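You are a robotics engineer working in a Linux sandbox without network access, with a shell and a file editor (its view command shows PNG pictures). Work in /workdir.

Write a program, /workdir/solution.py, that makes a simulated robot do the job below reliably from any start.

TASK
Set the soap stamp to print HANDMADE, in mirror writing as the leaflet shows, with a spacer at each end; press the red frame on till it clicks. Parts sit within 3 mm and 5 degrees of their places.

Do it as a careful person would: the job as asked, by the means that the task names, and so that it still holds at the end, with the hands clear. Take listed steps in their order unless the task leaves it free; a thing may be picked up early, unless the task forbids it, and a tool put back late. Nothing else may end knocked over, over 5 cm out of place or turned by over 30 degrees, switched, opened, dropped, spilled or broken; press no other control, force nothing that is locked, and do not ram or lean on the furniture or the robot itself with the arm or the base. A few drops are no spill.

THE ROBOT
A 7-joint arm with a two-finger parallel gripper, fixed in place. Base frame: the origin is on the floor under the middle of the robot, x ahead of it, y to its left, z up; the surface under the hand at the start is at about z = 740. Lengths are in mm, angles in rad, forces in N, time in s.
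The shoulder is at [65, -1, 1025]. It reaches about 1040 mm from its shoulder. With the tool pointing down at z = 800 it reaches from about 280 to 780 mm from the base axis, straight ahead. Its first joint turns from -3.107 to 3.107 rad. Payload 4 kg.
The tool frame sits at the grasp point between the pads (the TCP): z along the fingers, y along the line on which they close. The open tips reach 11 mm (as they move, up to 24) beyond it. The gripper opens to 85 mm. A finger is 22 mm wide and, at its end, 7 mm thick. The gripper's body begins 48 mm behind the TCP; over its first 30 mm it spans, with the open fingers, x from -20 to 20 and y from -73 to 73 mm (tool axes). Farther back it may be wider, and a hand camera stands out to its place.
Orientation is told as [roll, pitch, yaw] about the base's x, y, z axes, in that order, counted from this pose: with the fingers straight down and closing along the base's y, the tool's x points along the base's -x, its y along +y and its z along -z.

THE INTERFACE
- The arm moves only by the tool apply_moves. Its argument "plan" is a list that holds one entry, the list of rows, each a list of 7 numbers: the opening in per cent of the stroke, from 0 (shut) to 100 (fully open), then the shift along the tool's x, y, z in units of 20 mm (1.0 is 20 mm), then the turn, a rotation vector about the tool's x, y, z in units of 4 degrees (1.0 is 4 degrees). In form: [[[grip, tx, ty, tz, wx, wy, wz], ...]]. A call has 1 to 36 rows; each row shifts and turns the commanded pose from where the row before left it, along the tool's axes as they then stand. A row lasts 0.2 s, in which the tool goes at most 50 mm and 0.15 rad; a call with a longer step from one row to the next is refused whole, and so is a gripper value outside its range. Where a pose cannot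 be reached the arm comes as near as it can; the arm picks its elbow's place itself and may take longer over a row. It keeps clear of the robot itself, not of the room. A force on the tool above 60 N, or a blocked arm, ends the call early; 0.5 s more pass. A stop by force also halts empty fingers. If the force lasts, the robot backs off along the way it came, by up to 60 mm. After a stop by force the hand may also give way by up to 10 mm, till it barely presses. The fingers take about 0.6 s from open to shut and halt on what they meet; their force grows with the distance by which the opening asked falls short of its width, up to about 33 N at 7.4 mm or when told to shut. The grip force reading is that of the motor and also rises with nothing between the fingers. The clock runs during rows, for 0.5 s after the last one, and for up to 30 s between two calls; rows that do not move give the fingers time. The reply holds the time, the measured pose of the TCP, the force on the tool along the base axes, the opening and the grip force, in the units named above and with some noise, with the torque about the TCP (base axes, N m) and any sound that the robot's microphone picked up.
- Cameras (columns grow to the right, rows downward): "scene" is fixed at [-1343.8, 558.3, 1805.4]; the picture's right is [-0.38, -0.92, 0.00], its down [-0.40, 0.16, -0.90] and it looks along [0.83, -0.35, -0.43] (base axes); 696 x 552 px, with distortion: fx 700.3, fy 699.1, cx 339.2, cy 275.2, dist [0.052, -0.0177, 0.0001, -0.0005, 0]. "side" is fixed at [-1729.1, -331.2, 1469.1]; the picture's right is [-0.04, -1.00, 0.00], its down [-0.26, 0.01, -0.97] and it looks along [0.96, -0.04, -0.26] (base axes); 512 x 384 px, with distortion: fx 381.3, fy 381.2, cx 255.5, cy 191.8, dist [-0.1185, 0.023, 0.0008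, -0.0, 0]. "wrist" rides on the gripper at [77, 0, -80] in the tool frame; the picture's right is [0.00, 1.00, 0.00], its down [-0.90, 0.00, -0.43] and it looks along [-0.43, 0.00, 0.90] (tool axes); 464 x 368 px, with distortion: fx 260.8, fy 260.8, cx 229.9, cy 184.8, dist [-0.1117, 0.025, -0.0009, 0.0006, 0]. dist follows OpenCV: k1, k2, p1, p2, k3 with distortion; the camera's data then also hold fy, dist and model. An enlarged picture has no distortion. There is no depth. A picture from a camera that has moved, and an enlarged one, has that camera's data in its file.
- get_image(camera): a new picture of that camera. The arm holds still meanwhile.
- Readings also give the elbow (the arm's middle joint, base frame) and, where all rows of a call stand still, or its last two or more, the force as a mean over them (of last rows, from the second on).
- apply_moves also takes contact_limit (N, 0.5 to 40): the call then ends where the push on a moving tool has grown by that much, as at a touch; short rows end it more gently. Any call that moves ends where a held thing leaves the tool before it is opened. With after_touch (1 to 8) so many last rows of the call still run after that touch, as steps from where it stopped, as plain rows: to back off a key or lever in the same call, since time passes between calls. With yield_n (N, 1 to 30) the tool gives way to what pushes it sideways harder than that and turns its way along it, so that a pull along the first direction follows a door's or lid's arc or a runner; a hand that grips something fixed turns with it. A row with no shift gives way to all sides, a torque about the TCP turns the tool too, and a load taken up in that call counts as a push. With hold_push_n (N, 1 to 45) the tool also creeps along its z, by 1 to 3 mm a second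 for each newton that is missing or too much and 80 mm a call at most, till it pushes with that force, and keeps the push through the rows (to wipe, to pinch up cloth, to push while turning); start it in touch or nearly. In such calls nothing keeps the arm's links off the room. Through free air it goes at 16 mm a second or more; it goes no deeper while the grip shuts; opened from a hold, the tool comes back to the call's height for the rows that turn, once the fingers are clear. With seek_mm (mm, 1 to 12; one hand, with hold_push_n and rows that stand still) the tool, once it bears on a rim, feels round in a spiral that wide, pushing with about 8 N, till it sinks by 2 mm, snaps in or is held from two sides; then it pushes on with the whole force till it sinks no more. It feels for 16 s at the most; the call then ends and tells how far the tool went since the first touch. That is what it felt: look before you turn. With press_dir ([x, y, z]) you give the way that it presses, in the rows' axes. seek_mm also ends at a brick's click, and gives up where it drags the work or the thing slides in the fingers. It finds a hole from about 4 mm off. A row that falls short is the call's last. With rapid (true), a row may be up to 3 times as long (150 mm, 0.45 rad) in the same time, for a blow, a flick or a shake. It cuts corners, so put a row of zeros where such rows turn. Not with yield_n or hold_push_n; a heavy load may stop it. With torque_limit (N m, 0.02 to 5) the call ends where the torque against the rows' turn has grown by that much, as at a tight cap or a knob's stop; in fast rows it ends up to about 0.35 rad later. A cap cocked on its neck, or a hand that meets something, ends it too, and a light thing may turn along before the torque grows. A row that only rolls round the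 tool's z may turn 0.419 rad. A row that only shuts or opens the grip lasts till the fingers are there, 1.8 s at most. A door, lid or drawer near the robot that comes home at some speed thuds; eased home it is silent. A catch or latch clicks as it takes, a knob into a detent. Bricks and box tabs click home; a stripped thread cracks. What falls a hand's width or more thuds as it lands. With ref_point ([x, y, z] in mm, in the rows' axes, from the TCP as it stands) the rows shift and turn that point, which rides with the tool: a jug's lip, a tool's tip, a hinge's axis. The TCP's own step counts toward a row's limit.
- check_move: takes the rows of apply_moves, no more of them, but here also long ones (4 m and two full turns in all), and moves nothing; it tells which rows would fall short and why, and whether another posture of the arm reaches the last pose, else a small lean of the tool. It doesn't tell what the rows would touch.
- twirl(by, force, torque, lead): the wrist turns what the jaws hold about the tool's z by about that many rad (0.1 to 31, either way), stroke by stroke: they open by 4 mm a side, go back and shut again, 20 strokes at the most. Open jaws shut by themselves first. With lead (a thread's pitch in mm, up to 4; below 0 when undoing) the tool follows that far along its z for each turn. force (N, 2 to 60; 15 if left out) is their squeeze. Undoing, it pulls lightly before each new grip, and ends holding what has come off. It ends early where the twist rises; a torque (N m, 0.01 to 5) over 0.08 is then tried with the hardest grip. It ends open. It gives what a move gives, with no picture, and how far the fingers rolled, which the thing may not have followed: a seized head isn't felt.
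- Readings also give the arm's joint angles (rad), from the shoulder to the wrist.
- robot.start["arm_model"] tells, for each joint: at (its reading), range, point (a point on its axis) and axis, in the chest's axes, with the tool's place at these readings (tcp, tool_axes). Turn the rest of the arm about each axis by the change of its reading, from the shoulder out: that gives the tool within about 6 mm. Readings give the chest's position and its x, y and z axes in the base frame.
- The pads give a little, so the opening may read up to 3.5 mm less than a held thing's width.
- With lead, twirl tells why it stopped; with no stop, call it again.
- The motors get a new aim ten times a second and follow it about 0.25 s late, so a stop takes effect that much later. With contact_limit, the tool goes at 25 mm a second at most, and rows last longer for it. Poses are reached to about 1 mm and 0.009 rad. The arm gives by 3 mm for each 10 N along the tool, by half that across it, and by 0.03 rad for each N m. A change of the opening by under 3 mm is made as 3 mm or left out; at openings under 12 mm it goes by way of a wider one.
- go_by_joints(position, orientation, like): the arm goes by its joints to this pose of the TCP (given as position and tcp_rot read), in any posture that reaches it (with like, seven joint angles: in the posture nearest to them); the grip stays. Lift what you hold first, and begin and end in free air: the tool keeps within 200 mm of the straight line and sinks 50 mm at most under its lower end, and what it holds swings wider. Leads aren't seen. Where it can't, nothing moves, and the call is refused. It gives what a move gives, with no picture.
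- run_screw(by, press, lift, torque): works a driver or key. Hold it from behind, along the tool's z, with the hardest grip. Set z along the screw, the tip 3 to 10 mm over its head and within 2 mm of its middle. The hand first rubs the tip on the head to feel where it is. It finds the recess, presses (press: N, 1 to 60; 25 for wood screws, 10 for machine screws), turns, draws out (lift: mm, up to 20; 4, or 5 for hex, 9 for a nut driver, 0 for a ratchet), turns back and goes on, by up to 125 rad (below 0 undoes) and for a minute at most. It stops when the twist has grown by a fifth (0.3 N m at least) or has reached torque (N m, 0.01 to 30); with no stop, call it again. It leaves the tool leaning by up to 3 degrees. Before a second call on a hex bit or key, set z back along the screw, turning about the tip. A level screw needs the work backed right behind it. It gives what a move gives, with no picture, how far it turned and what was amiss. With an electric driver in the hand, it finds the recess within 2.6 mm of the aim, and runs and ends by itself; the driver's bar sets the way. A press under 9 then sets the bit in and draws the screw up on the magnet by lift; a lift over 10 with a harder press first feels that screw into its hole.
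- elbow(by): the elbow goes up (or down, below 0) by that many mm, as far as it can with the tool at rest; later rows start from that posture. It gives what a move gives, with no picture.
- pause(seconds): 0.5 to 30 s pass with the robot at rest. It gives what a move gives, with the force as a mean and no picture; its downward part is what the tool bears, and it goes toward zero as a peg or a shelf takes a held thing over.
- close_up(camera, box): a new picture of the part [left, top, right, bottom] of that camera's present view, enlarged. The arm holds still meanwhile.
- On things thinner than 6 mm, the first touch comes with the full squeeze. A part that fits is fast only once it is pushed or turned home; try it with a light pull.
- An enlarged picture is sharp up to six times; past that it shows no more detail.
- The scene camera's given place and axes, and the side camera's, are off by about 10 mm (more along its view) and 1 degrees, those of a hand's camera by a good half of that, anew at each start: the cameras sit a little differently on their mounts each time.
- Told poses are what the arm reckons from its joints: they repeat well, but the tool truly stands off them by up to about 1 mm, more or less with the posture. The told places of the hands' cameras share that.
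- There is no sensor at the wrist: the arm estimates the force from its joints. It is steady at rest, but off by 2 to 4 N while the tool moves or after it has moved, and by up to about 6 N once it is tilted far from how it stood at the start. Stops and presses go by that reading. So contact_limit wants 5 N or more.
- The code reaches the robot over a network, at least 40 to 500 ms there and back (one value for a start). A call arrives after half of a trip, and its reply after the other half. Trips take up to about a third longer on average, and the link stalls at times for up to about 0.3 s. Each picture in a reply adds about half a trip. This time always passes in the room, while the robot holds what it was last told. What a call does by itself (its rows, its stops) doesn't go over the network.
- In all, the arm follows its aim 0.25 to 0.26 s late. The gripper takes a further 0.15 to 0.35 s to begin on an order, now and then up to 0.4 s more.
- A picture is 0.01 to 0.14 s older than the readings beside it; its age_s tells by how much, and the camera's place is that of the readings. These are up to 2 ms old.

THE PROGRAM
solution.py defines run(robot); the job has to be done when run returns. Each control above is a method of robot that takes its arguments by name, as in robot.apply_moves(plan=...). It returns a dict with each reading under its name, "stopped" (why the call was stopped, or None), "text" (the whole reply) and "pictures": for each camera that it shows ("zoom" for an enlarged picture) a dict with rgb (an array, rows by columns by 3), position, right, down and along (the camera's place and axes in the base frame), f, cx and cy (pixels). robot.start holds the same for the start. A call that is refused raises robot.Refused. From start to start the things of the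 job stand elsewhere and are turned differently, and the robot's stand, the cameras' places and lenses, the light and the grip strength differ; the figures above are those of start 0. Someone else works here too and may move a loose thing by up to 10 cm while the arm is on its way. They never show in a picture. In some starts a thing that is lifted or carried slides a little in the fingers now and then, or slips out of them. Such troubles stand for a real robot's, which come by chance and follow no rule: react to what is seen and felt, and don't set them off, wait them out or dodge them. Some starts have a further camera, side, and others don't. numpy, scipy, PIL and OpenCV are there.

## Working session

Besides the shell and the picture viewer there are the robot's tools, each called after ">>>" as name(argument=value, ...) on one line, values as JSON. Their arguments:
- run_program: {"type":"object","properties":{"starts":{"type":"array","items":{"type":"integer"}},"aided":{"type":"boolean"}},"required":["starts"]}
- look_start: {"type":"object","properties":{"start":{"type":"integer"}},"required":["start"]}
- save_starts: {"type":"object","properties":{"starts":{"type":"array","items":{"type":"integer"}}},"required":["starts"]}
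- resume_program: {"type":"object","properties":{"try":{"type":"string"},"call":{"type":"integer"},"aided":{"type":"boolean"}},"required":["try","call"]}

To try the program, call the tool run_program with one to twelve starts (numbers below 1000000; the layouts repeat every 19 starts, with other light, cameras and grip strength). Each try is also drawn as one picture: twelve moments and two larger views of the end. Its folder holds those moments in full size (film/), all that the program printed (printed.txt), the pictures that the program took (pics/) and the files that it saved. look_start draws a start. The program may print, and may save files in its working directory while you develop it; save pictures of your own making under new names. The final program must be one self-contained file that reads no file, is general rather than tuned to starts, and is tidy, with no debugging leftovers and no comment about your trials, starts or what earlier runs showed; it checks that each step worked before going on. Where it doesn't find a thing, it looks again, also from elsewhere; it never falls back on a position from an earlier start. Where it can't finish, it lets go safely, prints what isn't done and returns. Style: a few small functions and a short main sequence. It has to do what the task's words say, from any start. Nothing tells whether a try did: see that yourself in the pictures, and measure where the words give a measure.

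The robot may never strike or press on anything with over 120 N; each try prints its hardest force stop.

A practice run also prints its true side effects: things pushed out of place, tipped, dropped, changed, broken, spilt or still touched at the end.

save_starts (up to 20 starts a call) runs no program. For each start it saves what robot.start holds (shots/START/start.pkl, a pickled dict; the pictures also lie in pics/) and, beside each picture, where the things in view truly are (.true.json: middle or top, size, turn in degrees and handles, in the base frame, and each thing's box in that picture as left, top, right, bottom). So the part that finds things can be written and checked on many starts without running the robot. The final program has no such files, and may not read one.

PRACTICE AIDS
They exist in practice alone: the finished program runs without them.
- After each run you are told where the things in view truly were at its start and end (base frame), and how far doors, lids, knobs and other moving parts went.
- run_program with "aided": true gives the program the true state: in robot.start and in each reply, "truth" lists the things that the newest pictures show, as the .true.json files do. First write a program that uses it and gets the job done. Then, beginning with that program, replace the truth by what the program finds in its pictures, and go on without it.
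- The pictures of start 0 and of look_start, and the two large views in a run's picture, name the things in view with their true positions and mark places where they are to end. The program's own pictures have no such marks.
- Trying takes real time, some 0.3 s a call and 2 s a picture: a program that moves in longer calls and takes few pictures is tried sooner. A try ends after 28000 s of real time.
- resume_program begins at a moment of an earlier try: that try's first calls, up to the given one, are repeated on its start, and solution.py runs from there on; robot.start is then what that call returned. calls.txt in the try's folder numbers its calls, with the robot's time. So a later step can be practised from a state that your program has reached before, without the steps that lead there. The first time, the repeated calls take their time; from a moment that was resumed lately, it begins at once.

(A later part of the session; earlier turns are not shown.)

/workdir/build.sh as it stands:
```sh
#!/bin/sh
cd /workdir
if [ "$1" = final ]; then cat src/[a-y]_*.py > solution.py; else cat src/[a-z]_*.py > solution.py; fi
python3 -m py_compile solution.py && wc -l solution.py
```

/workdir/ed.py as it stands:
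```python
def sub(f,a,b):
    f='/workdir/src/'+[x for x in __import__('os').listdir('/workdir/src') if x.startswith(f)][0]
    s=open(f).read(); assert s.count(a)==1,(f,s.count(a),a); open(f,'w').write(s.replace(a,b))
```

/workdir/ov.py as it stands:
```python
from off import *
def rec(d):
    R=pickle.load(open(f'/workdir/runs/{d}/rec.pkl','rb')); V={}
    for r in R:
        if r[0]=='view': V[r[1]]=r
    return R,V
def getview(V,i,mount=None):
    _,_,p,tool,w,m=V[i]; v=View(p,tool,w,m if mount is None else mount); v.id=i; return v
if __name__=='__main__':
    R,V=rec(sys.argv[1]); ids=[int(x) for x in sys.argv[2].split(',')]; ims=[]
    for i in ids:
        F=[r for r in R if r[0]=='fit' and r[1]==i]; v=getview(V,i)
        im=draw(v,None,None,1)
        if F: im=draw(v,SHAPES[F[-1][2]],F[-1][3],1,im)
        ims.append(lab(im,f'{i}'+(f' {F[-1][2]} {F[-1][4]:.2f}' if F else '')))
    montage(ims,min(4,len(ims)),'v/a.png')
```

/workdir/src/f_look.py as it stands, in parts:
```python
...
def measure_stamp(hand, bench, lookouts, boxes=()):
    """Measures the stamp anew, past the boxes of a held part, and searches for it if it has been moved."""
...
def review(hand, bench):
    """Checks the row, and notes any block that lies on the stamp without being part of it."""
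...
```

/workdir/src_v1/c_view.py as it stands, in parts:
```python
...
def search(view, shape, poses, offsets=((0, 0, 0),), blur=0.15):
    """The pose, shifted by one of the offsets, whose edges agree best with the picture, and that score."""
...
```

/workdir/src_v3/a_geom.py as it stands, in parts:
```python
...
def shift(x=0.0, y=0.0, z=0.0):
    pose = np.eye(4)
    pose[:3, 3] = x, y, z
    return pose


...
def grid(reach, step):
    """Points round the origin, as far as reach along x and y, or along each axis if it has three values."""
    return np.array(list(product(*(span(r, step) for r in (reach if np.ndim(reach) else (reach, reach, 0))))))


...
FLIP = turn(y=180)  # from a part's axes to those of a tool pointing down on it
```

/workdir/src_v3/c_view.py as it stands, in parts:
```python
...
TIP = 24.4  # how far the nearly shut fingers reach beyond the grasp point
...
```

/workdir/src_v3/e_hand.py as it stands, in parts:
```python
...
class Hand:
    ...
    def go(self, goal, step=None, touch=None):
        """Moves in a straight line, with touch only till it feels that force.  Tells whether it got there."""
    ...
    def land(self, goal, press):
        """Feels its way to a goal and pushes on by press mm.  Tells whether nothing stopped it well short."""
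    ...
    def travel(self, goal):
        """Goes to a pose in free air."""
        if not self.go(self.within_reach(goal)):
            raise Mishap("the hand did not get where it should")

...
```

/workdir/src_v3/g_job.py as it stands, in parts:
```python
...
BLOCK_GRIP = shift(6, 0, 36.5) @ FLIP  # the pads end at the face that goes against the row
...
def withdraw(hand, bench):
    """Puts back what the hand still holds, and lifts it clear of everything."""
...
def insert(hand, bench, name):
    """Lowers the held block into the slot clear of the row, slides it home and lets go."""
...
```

```bash
cd /workdir; cat src/a_geom.py; cat > q4.py <<'E'
import sys,glob,re,numpy as np
rows={}
for d in sorted(glob.glob('runs/'+sys.argv[1])):
    L=[l for l in open(d+'/dbg.txt',errors='ignore') if ' SEAT ' in l]
    v=[]
    for l in L:
        m=re.search(r'SEAT (\w+) \[([^\]]*)\] ([\d.-]+) (\w+)',l); v.append((m[1],*map(float,m[2].split()),float(m[3]),m[4]))
    last=v[-10:]
    P=np.r_[-54.6+11.85*np.arange(9),53.6]
    print(d[5:],' '.join('%5.1f'%(x[1]) for x in last),'| min score %.2f'%min(x[4] for x in last),'| range all %.1f %.1f'%(min(x[1] for x in v if x[5]=='True'),max(x[1] for x in v if x[5]=='True')), '| yaw max %.0f'%max(abs(x[3]) for x in last))
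E
python3 q4.py '02[78]_*'
```

```text
"""Sets the soap stamp to print HANDMADE and locks the type with the red frame.

Poses are 4x4 matrices in mm and degrees.  A part's origin is the middle of its
underside (the stamp's: of its top), x runs along the row of type and y is a letter's up.
"""
from contextlib import suppress
from itertools import product

import cv2
import numpy as np
from scipy.optimize import least_squares
from scipy.spatial.transform import Rotation

ROW = ["spacer", *reversed("HANDMADE"), "spacer"]
PLACES = [-54.6 + 11.85 * k for k in range(9)] + [53.6]  # along the slot
STAMP_HEIGHT, SLOT_DEPTH, TRAY_FLOOR = 24, 10, 3.5


class Mishap(Exception):
    """A step went wrong and can be tried again."""


class Stuck(Exception):
    """The job cannot go on."""


# ---------------------------------------------------------------- geometry

def shift(x=0.0, y=0.0, z=0.0):
    pose = np.eye(4)
    pose[:3, 3] = x, y, z
    return pose


def turn(x=0.0, y=0.0, z=0.0):
    pose = np.eye(4)
    pose[:3, :3] = Rotation.from_rotvec([x, y, z], degrees=True).as_matrix()
    return pose


def nudge(six):
    return shift(*six[:3]) @ turn(*six[3:])


def carry(pose, points):
    return np.asarray(points) @ pose[:3, :3].T + pose[:3, 3]


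def six_of(pose):
    return np.r_[pose[:3, 3], Rotation.from_matrix(pose[:3, :3]).as_rotvec(degrees=True)]


def yaw_of(pose):
    return np.degrees(np.arctan2(pose[1, 0] - pose[0, 1], pose[0, 0] + pose[1, 1]))


def tilt_of(pose):
    return np.degrees(np.arccos(np.clip(pose[2, 2], -1, 1)))


def wrap(angle):
    return (angle + 180) % 360 - 180


def apart(a, b):
    return np.linalg.norm(a[:2, 3] - b[:2, 3])


def span(reach, step):
    return step * np.arange(-round(reach / step), round(reach / step) + 1)


def grid(reach, step):
    """Points round the origin, as far as reach along x and y, or along each axis if it has three values."""
    return np.array(list(product(*(span(r, step) for r in (reach if np.ndim(reach) else (reach, reach, 0))))))


def box(length, width, bottom, top):
    return np.array([[-length / 2, -width / 2, bottom], [length / 2, width / 2, top]])


def fill(boxes, step):
    """Points throughout the boxes."""
    return np.array([point for low, high in boxes
                     for point in product(*(np.linspace(a, b, int((b - a) / step) + 2) for a, b in zip(low, high)))])


def within(points, solids):
    """Which points lie in one of the solids; a solid is a pose with boxes."""
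    found = np.zeros(len(points), bool)
    for pose, boxes in solids:
        local = carry(inv(pose), points)
        for low, high in boxes:
            found |= ((local > low) & (local < high)).all(1)
    return found


def hidden(points, eye, solids):
    """Which points one of the solids screens from the eye."""
    found = np.zeros(len(points), bool)
    for pose, boxes in solids:
        local, rays = carry(inv(pose), points).T.copy(), pose[:3, :3].T @ (eye - points).T + 1e-9
        t = ((np.reshape(boxes, (-1, 2, 3)) + [[0.05], [-0.05]])[..., None] - local) / rays
        enters, leaves = t.min(1).max(1), t.max(1).min(1)
        found |= ((enters < leaves) & (leaves > 0)).any(0)
    return found


inv = np.linalg.inv
FLIP = turn(y=180)  # from a part's axes to those of a tool pointing down on it


027_start28  -0.3  -0.6  -0.9  -0.9  -0.6  -0.9  -0.9  -0.9  -0.6  -0.6 | min score 0.77 | range all -0.9 0.3 | yaw max 2
027_start39  -0.3  -0.3  -0.3  -0.3  -0.3  -0.3  -0.3  -0.6  -0.3  -0.6 | min score 0.81 | range all -0.6 -0.0 | yaw max 2
027_start40   0.0   0.3   0.3   0.0   0.0   0.0  -0.3   0.0   0.0   0.3 | min score 0.78 | range all -0.3 0.6 | yaw max 2
027_start41  -0.3  -0.3   0.0  -0.6  -0.6  -0.6  -0.6  -0.6  -0.6   0.0 | min score 0.77 | range all -0.6 0.0 | yaw max 2
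027_start42  -0.3  -0.3   0.0  -0.3  -0.3   0.0  -0.6  -0.3  -0.6   0.0 | min score 0.79 | range all -0.6 0.6 | yaw max 2
027_start43   0.3   0.0   0.0  -0.3  -0.3  -0.6  -0.6  -0.6  -0.6  -0.0 | min score 0.74 | range all -0.9 0.3 | yaw max 2Traceback (most recent call last):
  File "/workdir/q4.py", line 10, in <module>
    print(d[5:],' '.join('%5.1f'%(x[1]) for x in last),'| min score %.2f'%min(x[4] for x in last),'| range all %.1f %.1f'%(min(x[1] for x in v if x[5]=='True'),max(x[1] for x in v if x[5]=='True')), '| yaw max %.0f'%max(abs(x[3]) for x in last))
                                                                          ~~~^^^^^^^^^^^^^^^^^^^^
ValueError: min() iterable argument is empty
```

```bash
cd /workdir; sed -i 's/^    last=v\[-10:\]/    if len(v)<10: continue\n    last=v[-10:]/' q4.py; python3 q4.py '02[78]_*' | tail -17; sed -n 1,45p src/c_view.py; cat exp.py | head -40; grep -a -n "> review\|> fetch_frame\|> insert" runs/028_start69/dbg.txt | tail -5; tail -60 runs/028_start69/calls.txt | head -30
```

```text
027_start45  -0.3  -0.3   0.0  -0.3   0.0  -0.3  -0.3  -0.3  -0.3   0.3 | min score 0.83 | range all -0.3 0.3 | yaw max 2
027_start49  -0.0  -0.3   0.0   0.0  -0.6  -0.3  -0.6  -0.6  -0.6  -0.3 | min score 0.79 | range all -0.6 0.0 | yaw max 2
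027_start50  -0.3  -0.3  -0.3  -0.3  -0.3  -0.3  -0.3  -0.3  -0.3   0.6 | min score 0.80 | range all -0.3 0.6 | yaw max 2
027_start57  -0.0  -0.0   0.0   0.0   0.0   0.0   0.0   0.0  -0.0  -0.6 | min score 0.78 | range all -0.6 0.6 | yaw max 0
027_start65  -0.3  -0.3  -0.3  -0.3  -0.3  -0.3  -0.3  -0.3  -0.3  -0.6 | min score 0.77 | range all -0.6 0.3 | yaw max 0
028_start30  -0.3  -0.3  -0.6  -0.6  -0.6  -0.9  -0.6  -0.9  -0.9  -0.6 | min score 0.80 | range all -0.9 -0.0 | yaw max 2
028_start44   0.0   0.0   0.3   0.0   0.0  -0.3   0.0  -0.3  -0.3   0.3 | min score 0.74 | range all -0.3 0.3 | yaw max 2
028_start51  -0.3  -0.3  -0.3  -0.3  -0.3  -0.3  -0.0  -0.3  -0.3  -0.3 | min score 0.81 | range all -0.3 0.3 | yaw max 2
028_start52   0.3   0.0   0.3   0.3   0.0   0.0   0.0   0.0   0.0  -0.9 | min score 0.80 | range all -0.9 0.6 | yaw max 2
028_start53  -0.3  -0.3  -0.6  -0.6  -0.9  -0.9  -0.9  -0.9  -0.9  -0.3 | min score 0.75 | range all -0.9 0.3 | yaw max 2
028_start54   0.0   0.0   0.3  -0.3  -0.3  -0.6  -0.6  -0.6  -0.6  -0.6 | min score 0.72 | range all -0.9 0.3 | yaw max 2
028_start55  -0.3  -0.3   0.0  -0.6  -0.6  -0.6  -0.6  -0.9  -0.6   0.0 | min score 0.78 | range all -0.9 0.3 | yaw max 2
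028_start58  -0.3  -0.3   0.0  -0.3  -0.3  -0.6  -0.6  -0.6  -0.6   0.0 | min score 0.80 | range all -0.6 -0.0 | yaw max 2
028_start60  -0.3  -0.3  -0.0  -0.3  -0.3  -0.3  -0.0  -0.3  -0.3  -0.6 | min score 0.82 | range all -0.6 0.0 | yaw max 2
028_start69  -0.3  -0.3  -0.3  -0.3  -0.3  -0.3  -0.3   0.0  -0.3   0.3 | min score 0.72 | range all -0.3 0.3 | yaw max 2
028_start77   0.3  -0.3   0.0  -0.3  -0.3  -0.3  -0.3  -0.3  -0.3   0.0 | min score 0.76 | range all -0.3 0.3 | yaw max 2
028_start81  -0.0  -0.0  -0.3  -0.3  -0.3  -0.3  -0.6  -0.6  -0.6   0.3 | min score 0.81 | range all -0.6 0.3 | yaw max 2
# ---------------------------------------------------------------- pictures

NOMINAL_MOUNT = shift(77, 0, -80) @ turn(y=-25.474) @ turn(z=90)  # the hand camera in the tool's axes
TIP = 24.4  # how far the nearly shut fingers reach beyond the grasp point


def finger_boxes(width):
    """The room that the gripper takes at this opening, in the tool's axes."""
    tip = TIP - max(0, width - 25) ** 2 / 270
    parts = [(11, 0, 7.5, tip), (11, 4, 17, tip - 12), (12, 10, 30, tip - 38), (19, 6, 65, tip - 60)]
    return np.array([[[-x, y0, -70], [x, y1, z]] for x, near, far, z in parts
                     for y0, y1 in ((width / 2 + near, width / 2 + far), (-width / 2 - far, -width / 2 - near))])


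class View:
    """An undistorted picture from the hand camera, with the tool's pose at that moment."""

    def __init__(self, picture, tool, width, mount):
        self.log = np.log(cv2.GaussianBlur(np.float32(picture["rgb"]), (0, 0), 0.8) + 8)
        self.lens = np.array([[picture["f"], 0, picture["cx"] - 0.5], [0, picture["f"], picture["cy"] - 0.5], [0, 0, 1]])
        self.tool, self.mount, self.screens = tool, mount, [(tool, finger_boxes(width))]

    @property
    def eye(self):
        return (self.tool @ self.mount)[:3, 3]

    def project(self, points):
        pixels = cv2.perspectiveTransform(points.reshape(1, -1, 3), self.lens @ inv(self.tool @ self.mount)[:3])
        return pixels.reshape(*points.shape[:-1], 2) if points.size else points[..., :2]

    def scale(self, point):
        """Pixels to the mm at this point."""
        return self.lens[0, 0] / carry(inv(self.tool @ self.mount), point)[2]

    def shows(self, points):
        pixels = self.project(points)
        inside = ((pixels > 2) & (pixels < np.array(self.log.shape[1::-1]) - 3)).all(1)
        return inside & ~hidden(points, self.eye, self.screens)

    def outline(self, shape, pose):
        """The shape's visible edge points, with their pixels and the edges' normals in the picture."""
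        placed = carry(pose, shape.points)
        keep = self.shows(placed) & ~hidden(placed, self.eye, [(pose, shape.boxes)])
        pixels = self.project(placed[keep])
        along = self.project(carry(pose, shape.points[keep] + 0.1 * shape.tangents[keep])) - pixels
# exp.py RUN N bodyfile : solution.py = src + restore state at record N + body
import sys,pickle,glob,base64
from ov import *
d,n,body=sys.argv[1],int(sys.argv[2]),sys.argv[3]
R,V=rec(d); st=[r for r in R if r[0]=='state' and r[1]<=n][-1]
pics=[r for r in R if r[0]=='pictures']
pics=[np.float16(p) for p in pics[0][2]][:st[2]['count']+1] if pics and len(sys.argv)>4 else []
v=next(iter(V.values()))
first=pickle.load(open('/workdir/shots/%s/start.pkl'%d.split('start')[1],'rb'))
keep={k:first[k] for k in ('arm_model','chest position','position','tcp_rot','joint angles')}
w=first['pictures']['wrist']; keep['pictures']={'wrist':dict(f=w['f'],cx=w['cx'],cy=w['cy'],rgb=np.zeros(w['rgb'].shape[:2]+(0,)))}
blob=base64.b64encode(pickle.dumps((st[2],st[3],keep,pics))).decode()
src=''.join(open(f).read() for f in sorted(glob.glob('/workdir/src/[a-z]_*.py')))
src+='''
import base64 as _b64
def _restore(robot):
    b,h,keep,pics=_pk.loads(_b64.b64decode("%s"))
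    now=robot.start; spy=_Spy(robot); spy.start=keep
    hand,bench=Hand(spy),Bench(); vars(bench).update(b); bench.pictures=[np.float32(p) for p in pics]
    vars(hand).update(h); hand.reading=robot.pause(seconds=0.5); hand.aim=hand.pose; hand.opening=hand.reading["width"]
    _S.update(hand=hand,bench=bench); return hand,bench
def tr(hand,what="spacer"):
    r=hand.robot.close_up(camera="wrist",box=[0,0,464,368]); return [(t["centre"],t["tilt"]) for t in r["truth"] if what in t["name"]]
def run(robot):
    try: body(*_restore(robot))
    except Exception: note(_tb.format_exc()); print(_tb.format_exc()[-600:])
    finally: note("END"); _pk.dump(_REC, open("rec.pkl", "wb"))
''' % blob + open(body).read()
open('solution.py','w').write(src); print(st[1],st[2]['count'],[n for n,_ in st[2]['loose']])
374:[265] > insert   H real 452
388:[277] > review   real 481
408:[290] > insert   spacer real 501
431:[310] > review   real 541
455:[322] > fetch_frame   real 558
332 524.5 s apply_moves
333 524.8 s close_up
334 530.1 s apply_moves
335 530.4 s close_up
336 536.2 s apply_moves
337 536.5 s close_up
338 540.0 s apply_moves
339 540.3 s close_up
340 543.0 s apply_moves
341 543.2 s close_up
342 546.7 s apply_moves
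343 546.9 s close_up
344 551.2 s apply_moves
345 551.5 s close_up
346 556.2 s apply_moves
347 556.5 s close_up
348 561.8 s apply_moves
349 562.1 s close_up
350 562.9 s close_up
351 569.6 s apply_moves
352 569.9 s close_up
353 575.8 s apply_moves
354 576.1 s close_up
355 579.2 s apply_moves
356 579.4 s close_up
357 587.6 s apply_moves
358 587.9 s close_up
359 589.5 s apply_moves
360 589.8 s close_up
361 592.4 s apply_moves
```

```bash
cd /workdir; cp -r src src_v4; python3 - <<'E'
from ed import sub
sub('g','''def set_block(hand, bench):
    """Sets the next block of the row, unless one has to be stood up first."""''','''def centre_row(hand, bench):
    """Nudges the packed row to the middle of the slot, with the fingers astride the peg at the stamp's end."""
    measure_stamp(hand, bench, [shift(-30, 0, 30) @ BLOCK_GRIP])
    start, end = (bench.stamp @ shift(along, 0, 1.5 + TIP) @ FLIP for along in (-73.5, -70))
    hand.opening = 9
    hand.travel(shift(z=35) @ start)
    if hand.land(start, 0):
        hand.go(end, step=0.5, touch=7)
        hand.go(start, step=2)
    withdraw(hand, bench)
    bench.pictures.pop()
    review(hand, bench)


def set_block(hand, bench):
    """Sets the next block of the row, unless one has to be stood up first."""''')
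sub('g','''        insert(hand, bench, name)
    review(hand, bench)
''','''        insert(hand, bench, name)
    review(hand, bench)
    if bench.full:
        centre_row(hand, bench)
''')
sub('f','grid((2.1, 0.9, 0), 0.3)','grid((2.7, 0.9, 0), 0.3)')
sub('z','grid((2.1, 0.9, 0), 0.3)','grid((2.7, 0.9, 0), 0.3)')
sub('z','"fetch_frame make_room','"centre_row fetch_frame make_room')
E
grep -n "def measure_stamp" -A 18 src/f_look.py | head -5; ./build.sh
```

```text
176:def measure_stamp(hand, bench, lookouts, boxes=()):
177-    """Measures the stamp anew, past the boxes of a held part, and searches for it if it has been moved."""
178-    focus, size = ((-35, 0, 0), 130) if boxes else ((0, 0, 0), 210)
179-    for _ in range(5):
180-        before, views = bench.stamp, []
1279 solution.py
```

```bash
cd /workdir; python3 - <<'E'
from ed import sub
sub('g','''    measure_stamp(hand, bench, [shift(-30, 0, 30) @ BLOCK_GRIP])
''','')
E
./build.sh
```

```text
1278 solution.py
```

>>> run_program(starts=[89,90,91,92])

```text
start 89: the program ran to its end; ended at 627 s after 407 calls; force stops 0; side effects: none; picture: runs/029_start89/film.png
truly, at the start (base frame, mm): steel stamp block middle [517.0, 452.0, 755.0], turned 95.0 degrees; letter e block middle [695.0, 278.0, 756.0], turned -52.0 degrees; letter d block middle [652.0, 245.0, 756.0], turned -52.0 degrees; letter a block middle [703.0, 179.0, 756.0], turned -52.0 degrees; letter m block middle [643.0, 345.0, 756.0], turned -52.0 degrees; letter d block middle [746.0, 212.0, 756.0], turned -52.0 degrees; letter n block middle [601.0, 312.0, 756.0], turned -52.0 degrees; letter a block middle [720.0, 245.0, 756.0], turned -52.0 degrees; letter h block middle [678.0, 212.0, 756.0], turned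 -52.0 degrees; blank spacer middle [324.0, 583.0, 755.0], turned -44.0 degrees; blank spacer middle [368.0, 541.0, 755.0], turned -44.0 degrees; red keeper frame middle [384.0, 602.0, 749.0], turned -44.0 degrees; letter t block middle [626.0, 278.0, 756.0], turned -52.0 degrees; type tray middle [673.0, 262.0, 745.0], turned -52.0 degrees; letter l block middle [669.0, 311.0, 756.0], turned -52.0 degrees
truly, at the end (base frame, mm): steel stamp block middle [517.0, 453.0, 755.0], turned 95.0 degrees; letter e block middle [514.0, 494.0, 766.0], turned -86.0 degrees; letter d block middle [515.0, 482.0, 766.0], turned -86.0 degrees; letter a block middle [520.0, 423.0, 766.0], turned -86.0 degrees; letter m block middle [517.0, 459.0, 766.0], turned -86.0 degrees; letter d block middle [518.0, 447.0, 766.0], turned -86.0 degrees; letter n block middle [519.0, 435.0, 766.0], turned -86.0 degrees; letter a block middle [516.0, 470.0, 766.0], turned -86.0 degrees; letter h block middle [521.0, 411.0, 766.0], turned -86.0 degrees; blank spacer middle [522.0, 399.0, 765.0], turned -86.0 degrees; blank spacer middle [513.0, 506.0, 765.0], turned -86.0 degrees; red keeper frame middle [517.0, 453.0, 769.0], turned -85.0 degrees; letter t block middle [626.0, 278.0, 756.0], turned -52.0 degrees; frame tray middle [367.0, 584.0, 745.0], turned -44.0 degrees; letter l block middle [669.0, 311.0, 756.0], turned -52.0 degrees; type tray middle [673.0, 262.0, 745.0], turned -52.0 degrees
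Trying again: the spacer is not where it was

start 90: the program ran to its end; ended at 546 s after 390 calls; force stops 0; side effects: none; picture: runs/029_start90/film.png
truly, at the start (base frame, mm): steel stamp block middle [417.0, 472.0, 755.0], turned -134.0 degrees; letter e block middle [564.0, 283.0, 756.0], turned -45.0 degrees; letter d block middle [526.0, 244.0, 756.0], turned -45.0 degrees; letter a block middle [585.0, 185.0, 756.0], turned -45.0 degrees; letter m block middle [505.0, 342.0, 756.0], turned -45.0 degrees; letter d block middle [623.0, 223.0, 756.0], turned -45.0 degrees; letter n block middle [466.0, 304.0, 756.0], turned -45.0 degrees; letter a block middle [594.0, 253.0, 756.0], turned -45.0 degrees; letter h block middle [555.0, 215.0, 756.0], turned -45.0 degrees; blank spacer middle [188.0, 652.0, 755.0], turned -59.0 degrees; blank spacer middle [219.0, 601.0, 755.0], turned -59.0 degrees; red keeper frame middle [251.0, 655.0, 749.0], turned -59.0 degrees; letter t block middle [496.0, 274.0, 756.0], turned -45.0 degrees; type tray middle [545.0, 263.0, 745.0], turned -45.0 degrees; letter l block middle [534.0, 312.0, 756.0], turned -45.0 degrees; wing nut middle [750.0, 185.0, 758.0], turned -135.0 degrees
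truly, at the end (base frame, mm): steel stamp block middle [418.0, 472.0, 755.0], turned -134.0 degrees; letter e block middle [447.0, 503.0, 766.0], turned -134.0 degrees; letter d block middle [439.0, 494.0, 766.0], turned -134.0 degrees; letter a block middle [398.0, 451.0, 766.0], turned -134.0 degrees; letter m block middle [423.0, 477.0, 766.0], turned -134.0 degrees; letter d block middle [414.0, 468.0, 766.0], turned -134.0 degrees; letter n block middle [406.0, 460.0, 766.0], turned -134.0 degrees; letter a block middle [431.0, 485.0, 766.0], turned -134.0 degrees; letter h block middle [390.0, 443.0, 766.0], turned -134.0 degrees; blank spacer middle [381.0, 434.0, 765.0], turned -134.0 degrees; blank spacer middle [456.0, 511.0, 765.0], turned -134.0 degrees; red keeper frame middle [418.0, 472.0, 769.0], turned -134.0 degrees; letter l block middle [534.0, 312.0, 756.0], turned -45.0 degrees; letter t block middle [496.0, 274.0, 756.0], turned -45.0 degrees; leaflet middle [631.0, 637.0, 873.0], turned -30.0 degrees; type tray middle [545.0, 263.0, 745.0], turned -45.0 degrees

start 91: the program ran to its end; ended at 636 s after 389 calls; force stops 0; side effects: none; picture: runs/029_start91/film.png
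truly, at the start (base frame, mm): steel stamp block middle [498.0, 414.0, 755.0], turned -53.0 degrees; letter e block middle [660.0, 253.0, 756.0], turned -45.0 degrees; letter d block middle [622.0, 215.0, 756.0], turned -45.0 degrees; letter a block middle [682.0, 156.0, 756.0], turned -45.0 degrees; letter m block middle [601.0, 313.0, 756.0], turned -45.0 degrees; letter d block middle [720.0, 194.0, 756.0], turned -45.0 degrees; letter n block middle [563.0, 274.0, 756.0], turned -45.0 degrees; letter a block middle [690.0, 223.0, 756.0], turned -45.0 degrees; letter h block middle [652.0, 185.0, 756.0], turned -45.0 degrees; blank spacer middle [256.0, 545.0, 755.0], turned -49.0 degrees; blank spacer middle [295.0, 500.0, 755.0], turned -49.0 degrees; red keeper frame middle [317.0, 558.0, 749.0], turned -49.0 degrees; frame tray middle [298.0, 542.0, 745.0], turned -49.0 degrees; washcloth middle [148.0, 737.0, 761.0], its own corners [[220.0, 730.0, 743.0], [115.0, 711.0, 743.0], [17.0, 768.0, 749.0], [233.0, 829.0, 745.0]], 40% lying open
truly, at the end (base frame, mm): steel stamp block middle [498.0, 414.0, 755.0], turned -53.0 degrees; letter e block middle [474.0, 447.0, 766.0], turned -53.0 degrees; letter d block middle [481.0, 438.0, 766.0], turned -53.0 degrees; letter a block middle [516.0, 390.0, 766.0], turned -53.0 degrees; letter m block middle [495.0, 419.0, 766.0], turned -53.0 degrees; letter d block middle [502.0, 409.0, 766.0], turned -53.0 degrees; letter n block middle [509.0, 400.0, 766.0], turned -53.0 degrees; letter a block middle [488.0, 428.0, 766.0], turned -53.0 degrees; letter h block middle [523.0, 381.0, 766.0], turned -53.0 degrees; blank spacer middle [530.0, 371.0, 765.0], turned -53.0 degrees; blank spacer middle [467.0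, 457.0, 765.0], turned -53.0 degrees; red keeper frame middle [498.0, 414.0, 769.0], turned -53.0 degrees; letter l block middle [631.0, 283.0, 756.0], turned -45.0 degrees; letter t block middle [593.0, 245.0, 756.0], turned -45.0 degrees; type tray middle [641.0, 234.0, 745.0], turned -45.0 degrees; frame tray middle [298.0, 542.0, 745.0], turned -49.0 degrees

start 92: the program ran to its end; ended at 607 s after 389 calls; force stops 0; side effects: none; picture: runs/029_start92/film.png
truly, at the start (base frame, mm): steel stamp block middle [394.0, 432.0, 755.0], turned -60.0 degrees; letter e block middle [554.0, 288.0, 756.0], turned -45.0 degrees; letter d block middle [516.0, 250.0, 756.0], turned -45.0 degrees; letter a block middle [576.0, 191.0, 756.0], turned -45.0 degrees; letter m block middle [495.0, 348.0, 756.0], turned -45.0 degrees; letter d block middle [614.0, 229.0, 756.0], turned -45.0 degrees; letter n block middle [457.0, 310.0, 756.0], turned -45.0 degrees; letter a block middle [584.0, 259.0, 756.0], turned -45.0 degrees; letter h block middle [546.0, 221.0, 756.0], turned -45.0 degrees; blank spacer middle [206.0, 606.0, 755.0], turned -23.0 degrees; blank spacer middle [261.0, 582.0, 755.0], turned -23.0 degrees; red keeper frame middle [255.0, 645.0, 749.0], turned -23.0 degrees; letter t block middle [486.0, 280.0, 756.0], turned -45.0 degrees; letter l block middle [525.0, 318.0, 756.0], turned -45.0 degrees; type tray middle [535.0, 269.0, 745.0], turned -45.0 degrees; wing nut middle [750.0, 185.0, 758.0], turned -135.0 degrees
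truly, at the end (base frame, mm): steel stamp block middle [394.0, 432.0, 755.0], turned -60.0 degrees; letter e block middle [373.0, 468.0, 766.0], turned -60.0 degrees; letter d block middle [379.0, 458.0, 766.0], turned -59.0 degrees; letter a block middle [409.0, 407.0, 766.0], turned -60.0 degrees; letter m block middle [391.0, 437.0, 766.0], turned -60.0 degrees; letter d block middle [397.0, 427.0, 766.0], turned -60.0 degrees; letter n block middle [403.0, 417.0, 766.0], turned -60.0 degrees; letter a block middle [385.0, 448.0, 766.0], turned -59.0 degrees; letter h block middle [415.0, 396.0, 766.0], turned -60.0 degrees; blank spacer middle [421.0, 385.0, 765.0], turned -60.0 degrees; blank spacer middle [367.0, 478.0, 765.0], turned -60.0 degrees; red keeper frame middle [394.0, 432.0, 769.0], turned -60.0 degrees; letter l block middle [525.0, 318.0, 756.0], turned -45.0 degrees; letter t block middle [486.0, 280.0, 756.0], turned -45.0 degrees; type tray middle [535.0, 269.0, 745.0], turned -45.0 degrees; frame tray middle [247.0, 628.0, 745.0], turned -23.0 degrees
```

```bash
cd /workdir; python3 q4.py '029_*'; for s in 89 92; do grep -a -A 12 "> centre_row" runs/029_start$s/dbg.txt | cut -c1-190; done
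```

```text
029_start89   1.2   1.5   1.8   1.5   1.5   1.5   1.5   1.5   1.8   0.3 | min score 0.76 | range all -0.3 1.8 | yaw max 2
029_start90   0.6   0.9   0.9   0.6   1.2   0.9   0.9   0.9   0.9   0.0 | min score 0.82 | range all -0.3 1.2 | yaw max 2
029_start91   0.9   1.2   1.5   0.9   0.9   0.9   0.9   0.9   0.9  -0.9 | min score 0.72 | range all -0.9 1.5 | yaw max 2
029_start92   0.6   0.9   1.2   0.6   0.6   0.9   0.6   0.3   0.3  -0.6 | min score 0.76 | range all -0.9 1.2 | yaw max 2
[340] > centre_row   real 465
[341]   move 5  [512.1 525.  823.4] miss [-0.85 -0.03  0.7   0.11  0.    0.11] F [0.9, 0.0, 2.3] w 8.8 t 525.6 q [-3 35  3 79 44]
[342]   move 7 7 [512.2 524.8 802.7] miss [-0.95  0.06  0.4   0.11  0.    0.11] F [0.0, -0.2, 2.7] w 8.8 t 527.7 q [-3 36  3 76 44]
[343]   move 13 7 [512.3 525.  788.2] miss [-0.86  0.17  0.9   0.11  0.    0.11] F [0.5, 0.7, 2.2] w 8.8 t 531.0 q [-3 37  3 75 44]
[344]   move 4  [512.4 525.2 788.4] miss [-0.67  0.29  0.7   0.11  0.    0.11] F [0.2, 1.4, 1.1] w 8.8 t 532.6 q [-3 37  3 75 44]
[345]   move 9 7 [512.2 522.4 788.3] miss [ 0.05 -0.12  0.8   0.11  0.    0.11] F [0.3, 1.9, 0.6] w 8.8 t 535.2 q [-3 38  3 74 44]
[346]   move 3  [512.1 525.7 788.4] miss [-0.15  0.03  0.7   0.11  0.    0.11] F [0.3, 0.8, 0.8] w 8.8 t 536.5 q [-3 37  3 75 44]
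[347]   move 9  [512.1 526.  882.7] miss [0.19 0.04 0.5  0.1  0.   0.1 ] F [1.5, -0.7, 0.9] w 8.8 t 539.1 q [-3 28  3 88 44]
[347] > review   real 475
[348]   move 4  [519.9 420.2 923.2] miss [-0.44 -0.08  0.    0.11  0.11 -0.  ] F [1.1, 0.4, 1.7] w 85.3 t 540.6 q [-2 54  2 77 51]
[349] < settle (v349) stamp [517.55 452.55 763.2    0.     0.   -85.72] = ([517.43 452.37 763.2    0.     0.   -85.59] 0.87)
[350] < seated   0 = True
[350] SEAT spacer [ 1.2 -0.3 -0. ] 0.89 True
[320] > centre_row   real 429
[321]   move 5  [356.1 494.8 823.4] miss [ 0.39 -0.33  0.8   0.11 -0.   -0.21] F [-1.7, 1.3, -1.5] w 9.3 t 495.8 q [ 13  75 -12  58  70]
[322]   move 7 7 [356.3 494.8 802.6] miss [ 0.24 -0.12  0.6   0.11  0.11 -0.21] F [-0.3, 1.4, -0.3] w 9.3 t 497.9 q [ 12  76 -12  55  70]
[323]   move 13 7 [356.7 494.6 788.4] miss [-0.08  0.09  0.8   0.11  0.11 -0.21] F [-0.2, 1.0, 0.0] w 9.3 t 501.3 q [ 14  77 -13  54  71]
[324]   move 4  [356.8 494.6 788.4] miss [-0.13  0.17  0.8   0.11  0.11 -0.21] F [0.0, 1.7, 0.5] w 9.3 t 502.9 q [ 14  77 -13  54  71]
[325]   move 9 7 [357.8 492.1 788.6] miss [ 0.7  -0.23  0.6   0.11  0.11 -0.21] F [-1.8, 1.8, 0.0] w 9.3 t 505.4 q [ 13  77 -13  53  71]
[326]   move 3  [355.8 494.8 788.7] miss [ 0.54 -0.59  0.5   0.11  0.11 -0.21] F [0.4, 0.3, -0.5] w 9.3 t 506.8 q [ 13  77 -13  54  71]
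[327]   move 9  [356.1 495.1 883. ] miss [ 0.49 -0.    0.3   0.1   0.1  -0.18] F [-0.1, 1.7, -1.5] w 9.3 t 509.3 q [ 15  72 -12  65  70]
[327] > review   real 439
[328]   move 4  [409.7 403.8 923.2] miss [ 0.28 -0.1   0.1   0.   -0.    0.07] F [-1.1, 1.2, -1.5] w 84.9 t 511.4 q [ 15  79 -10  66  79]
[329] < settle (v329) stamp [393.74 431.22 763.3    0.     0.   -59.63] = ([393.46 431.1  763.3    0.     0.   -59.59] 0.88)
[330] < seated   0 = True
[330] SEAT spacer [ 0.6  0.6 -0. ] 0.86 True
```

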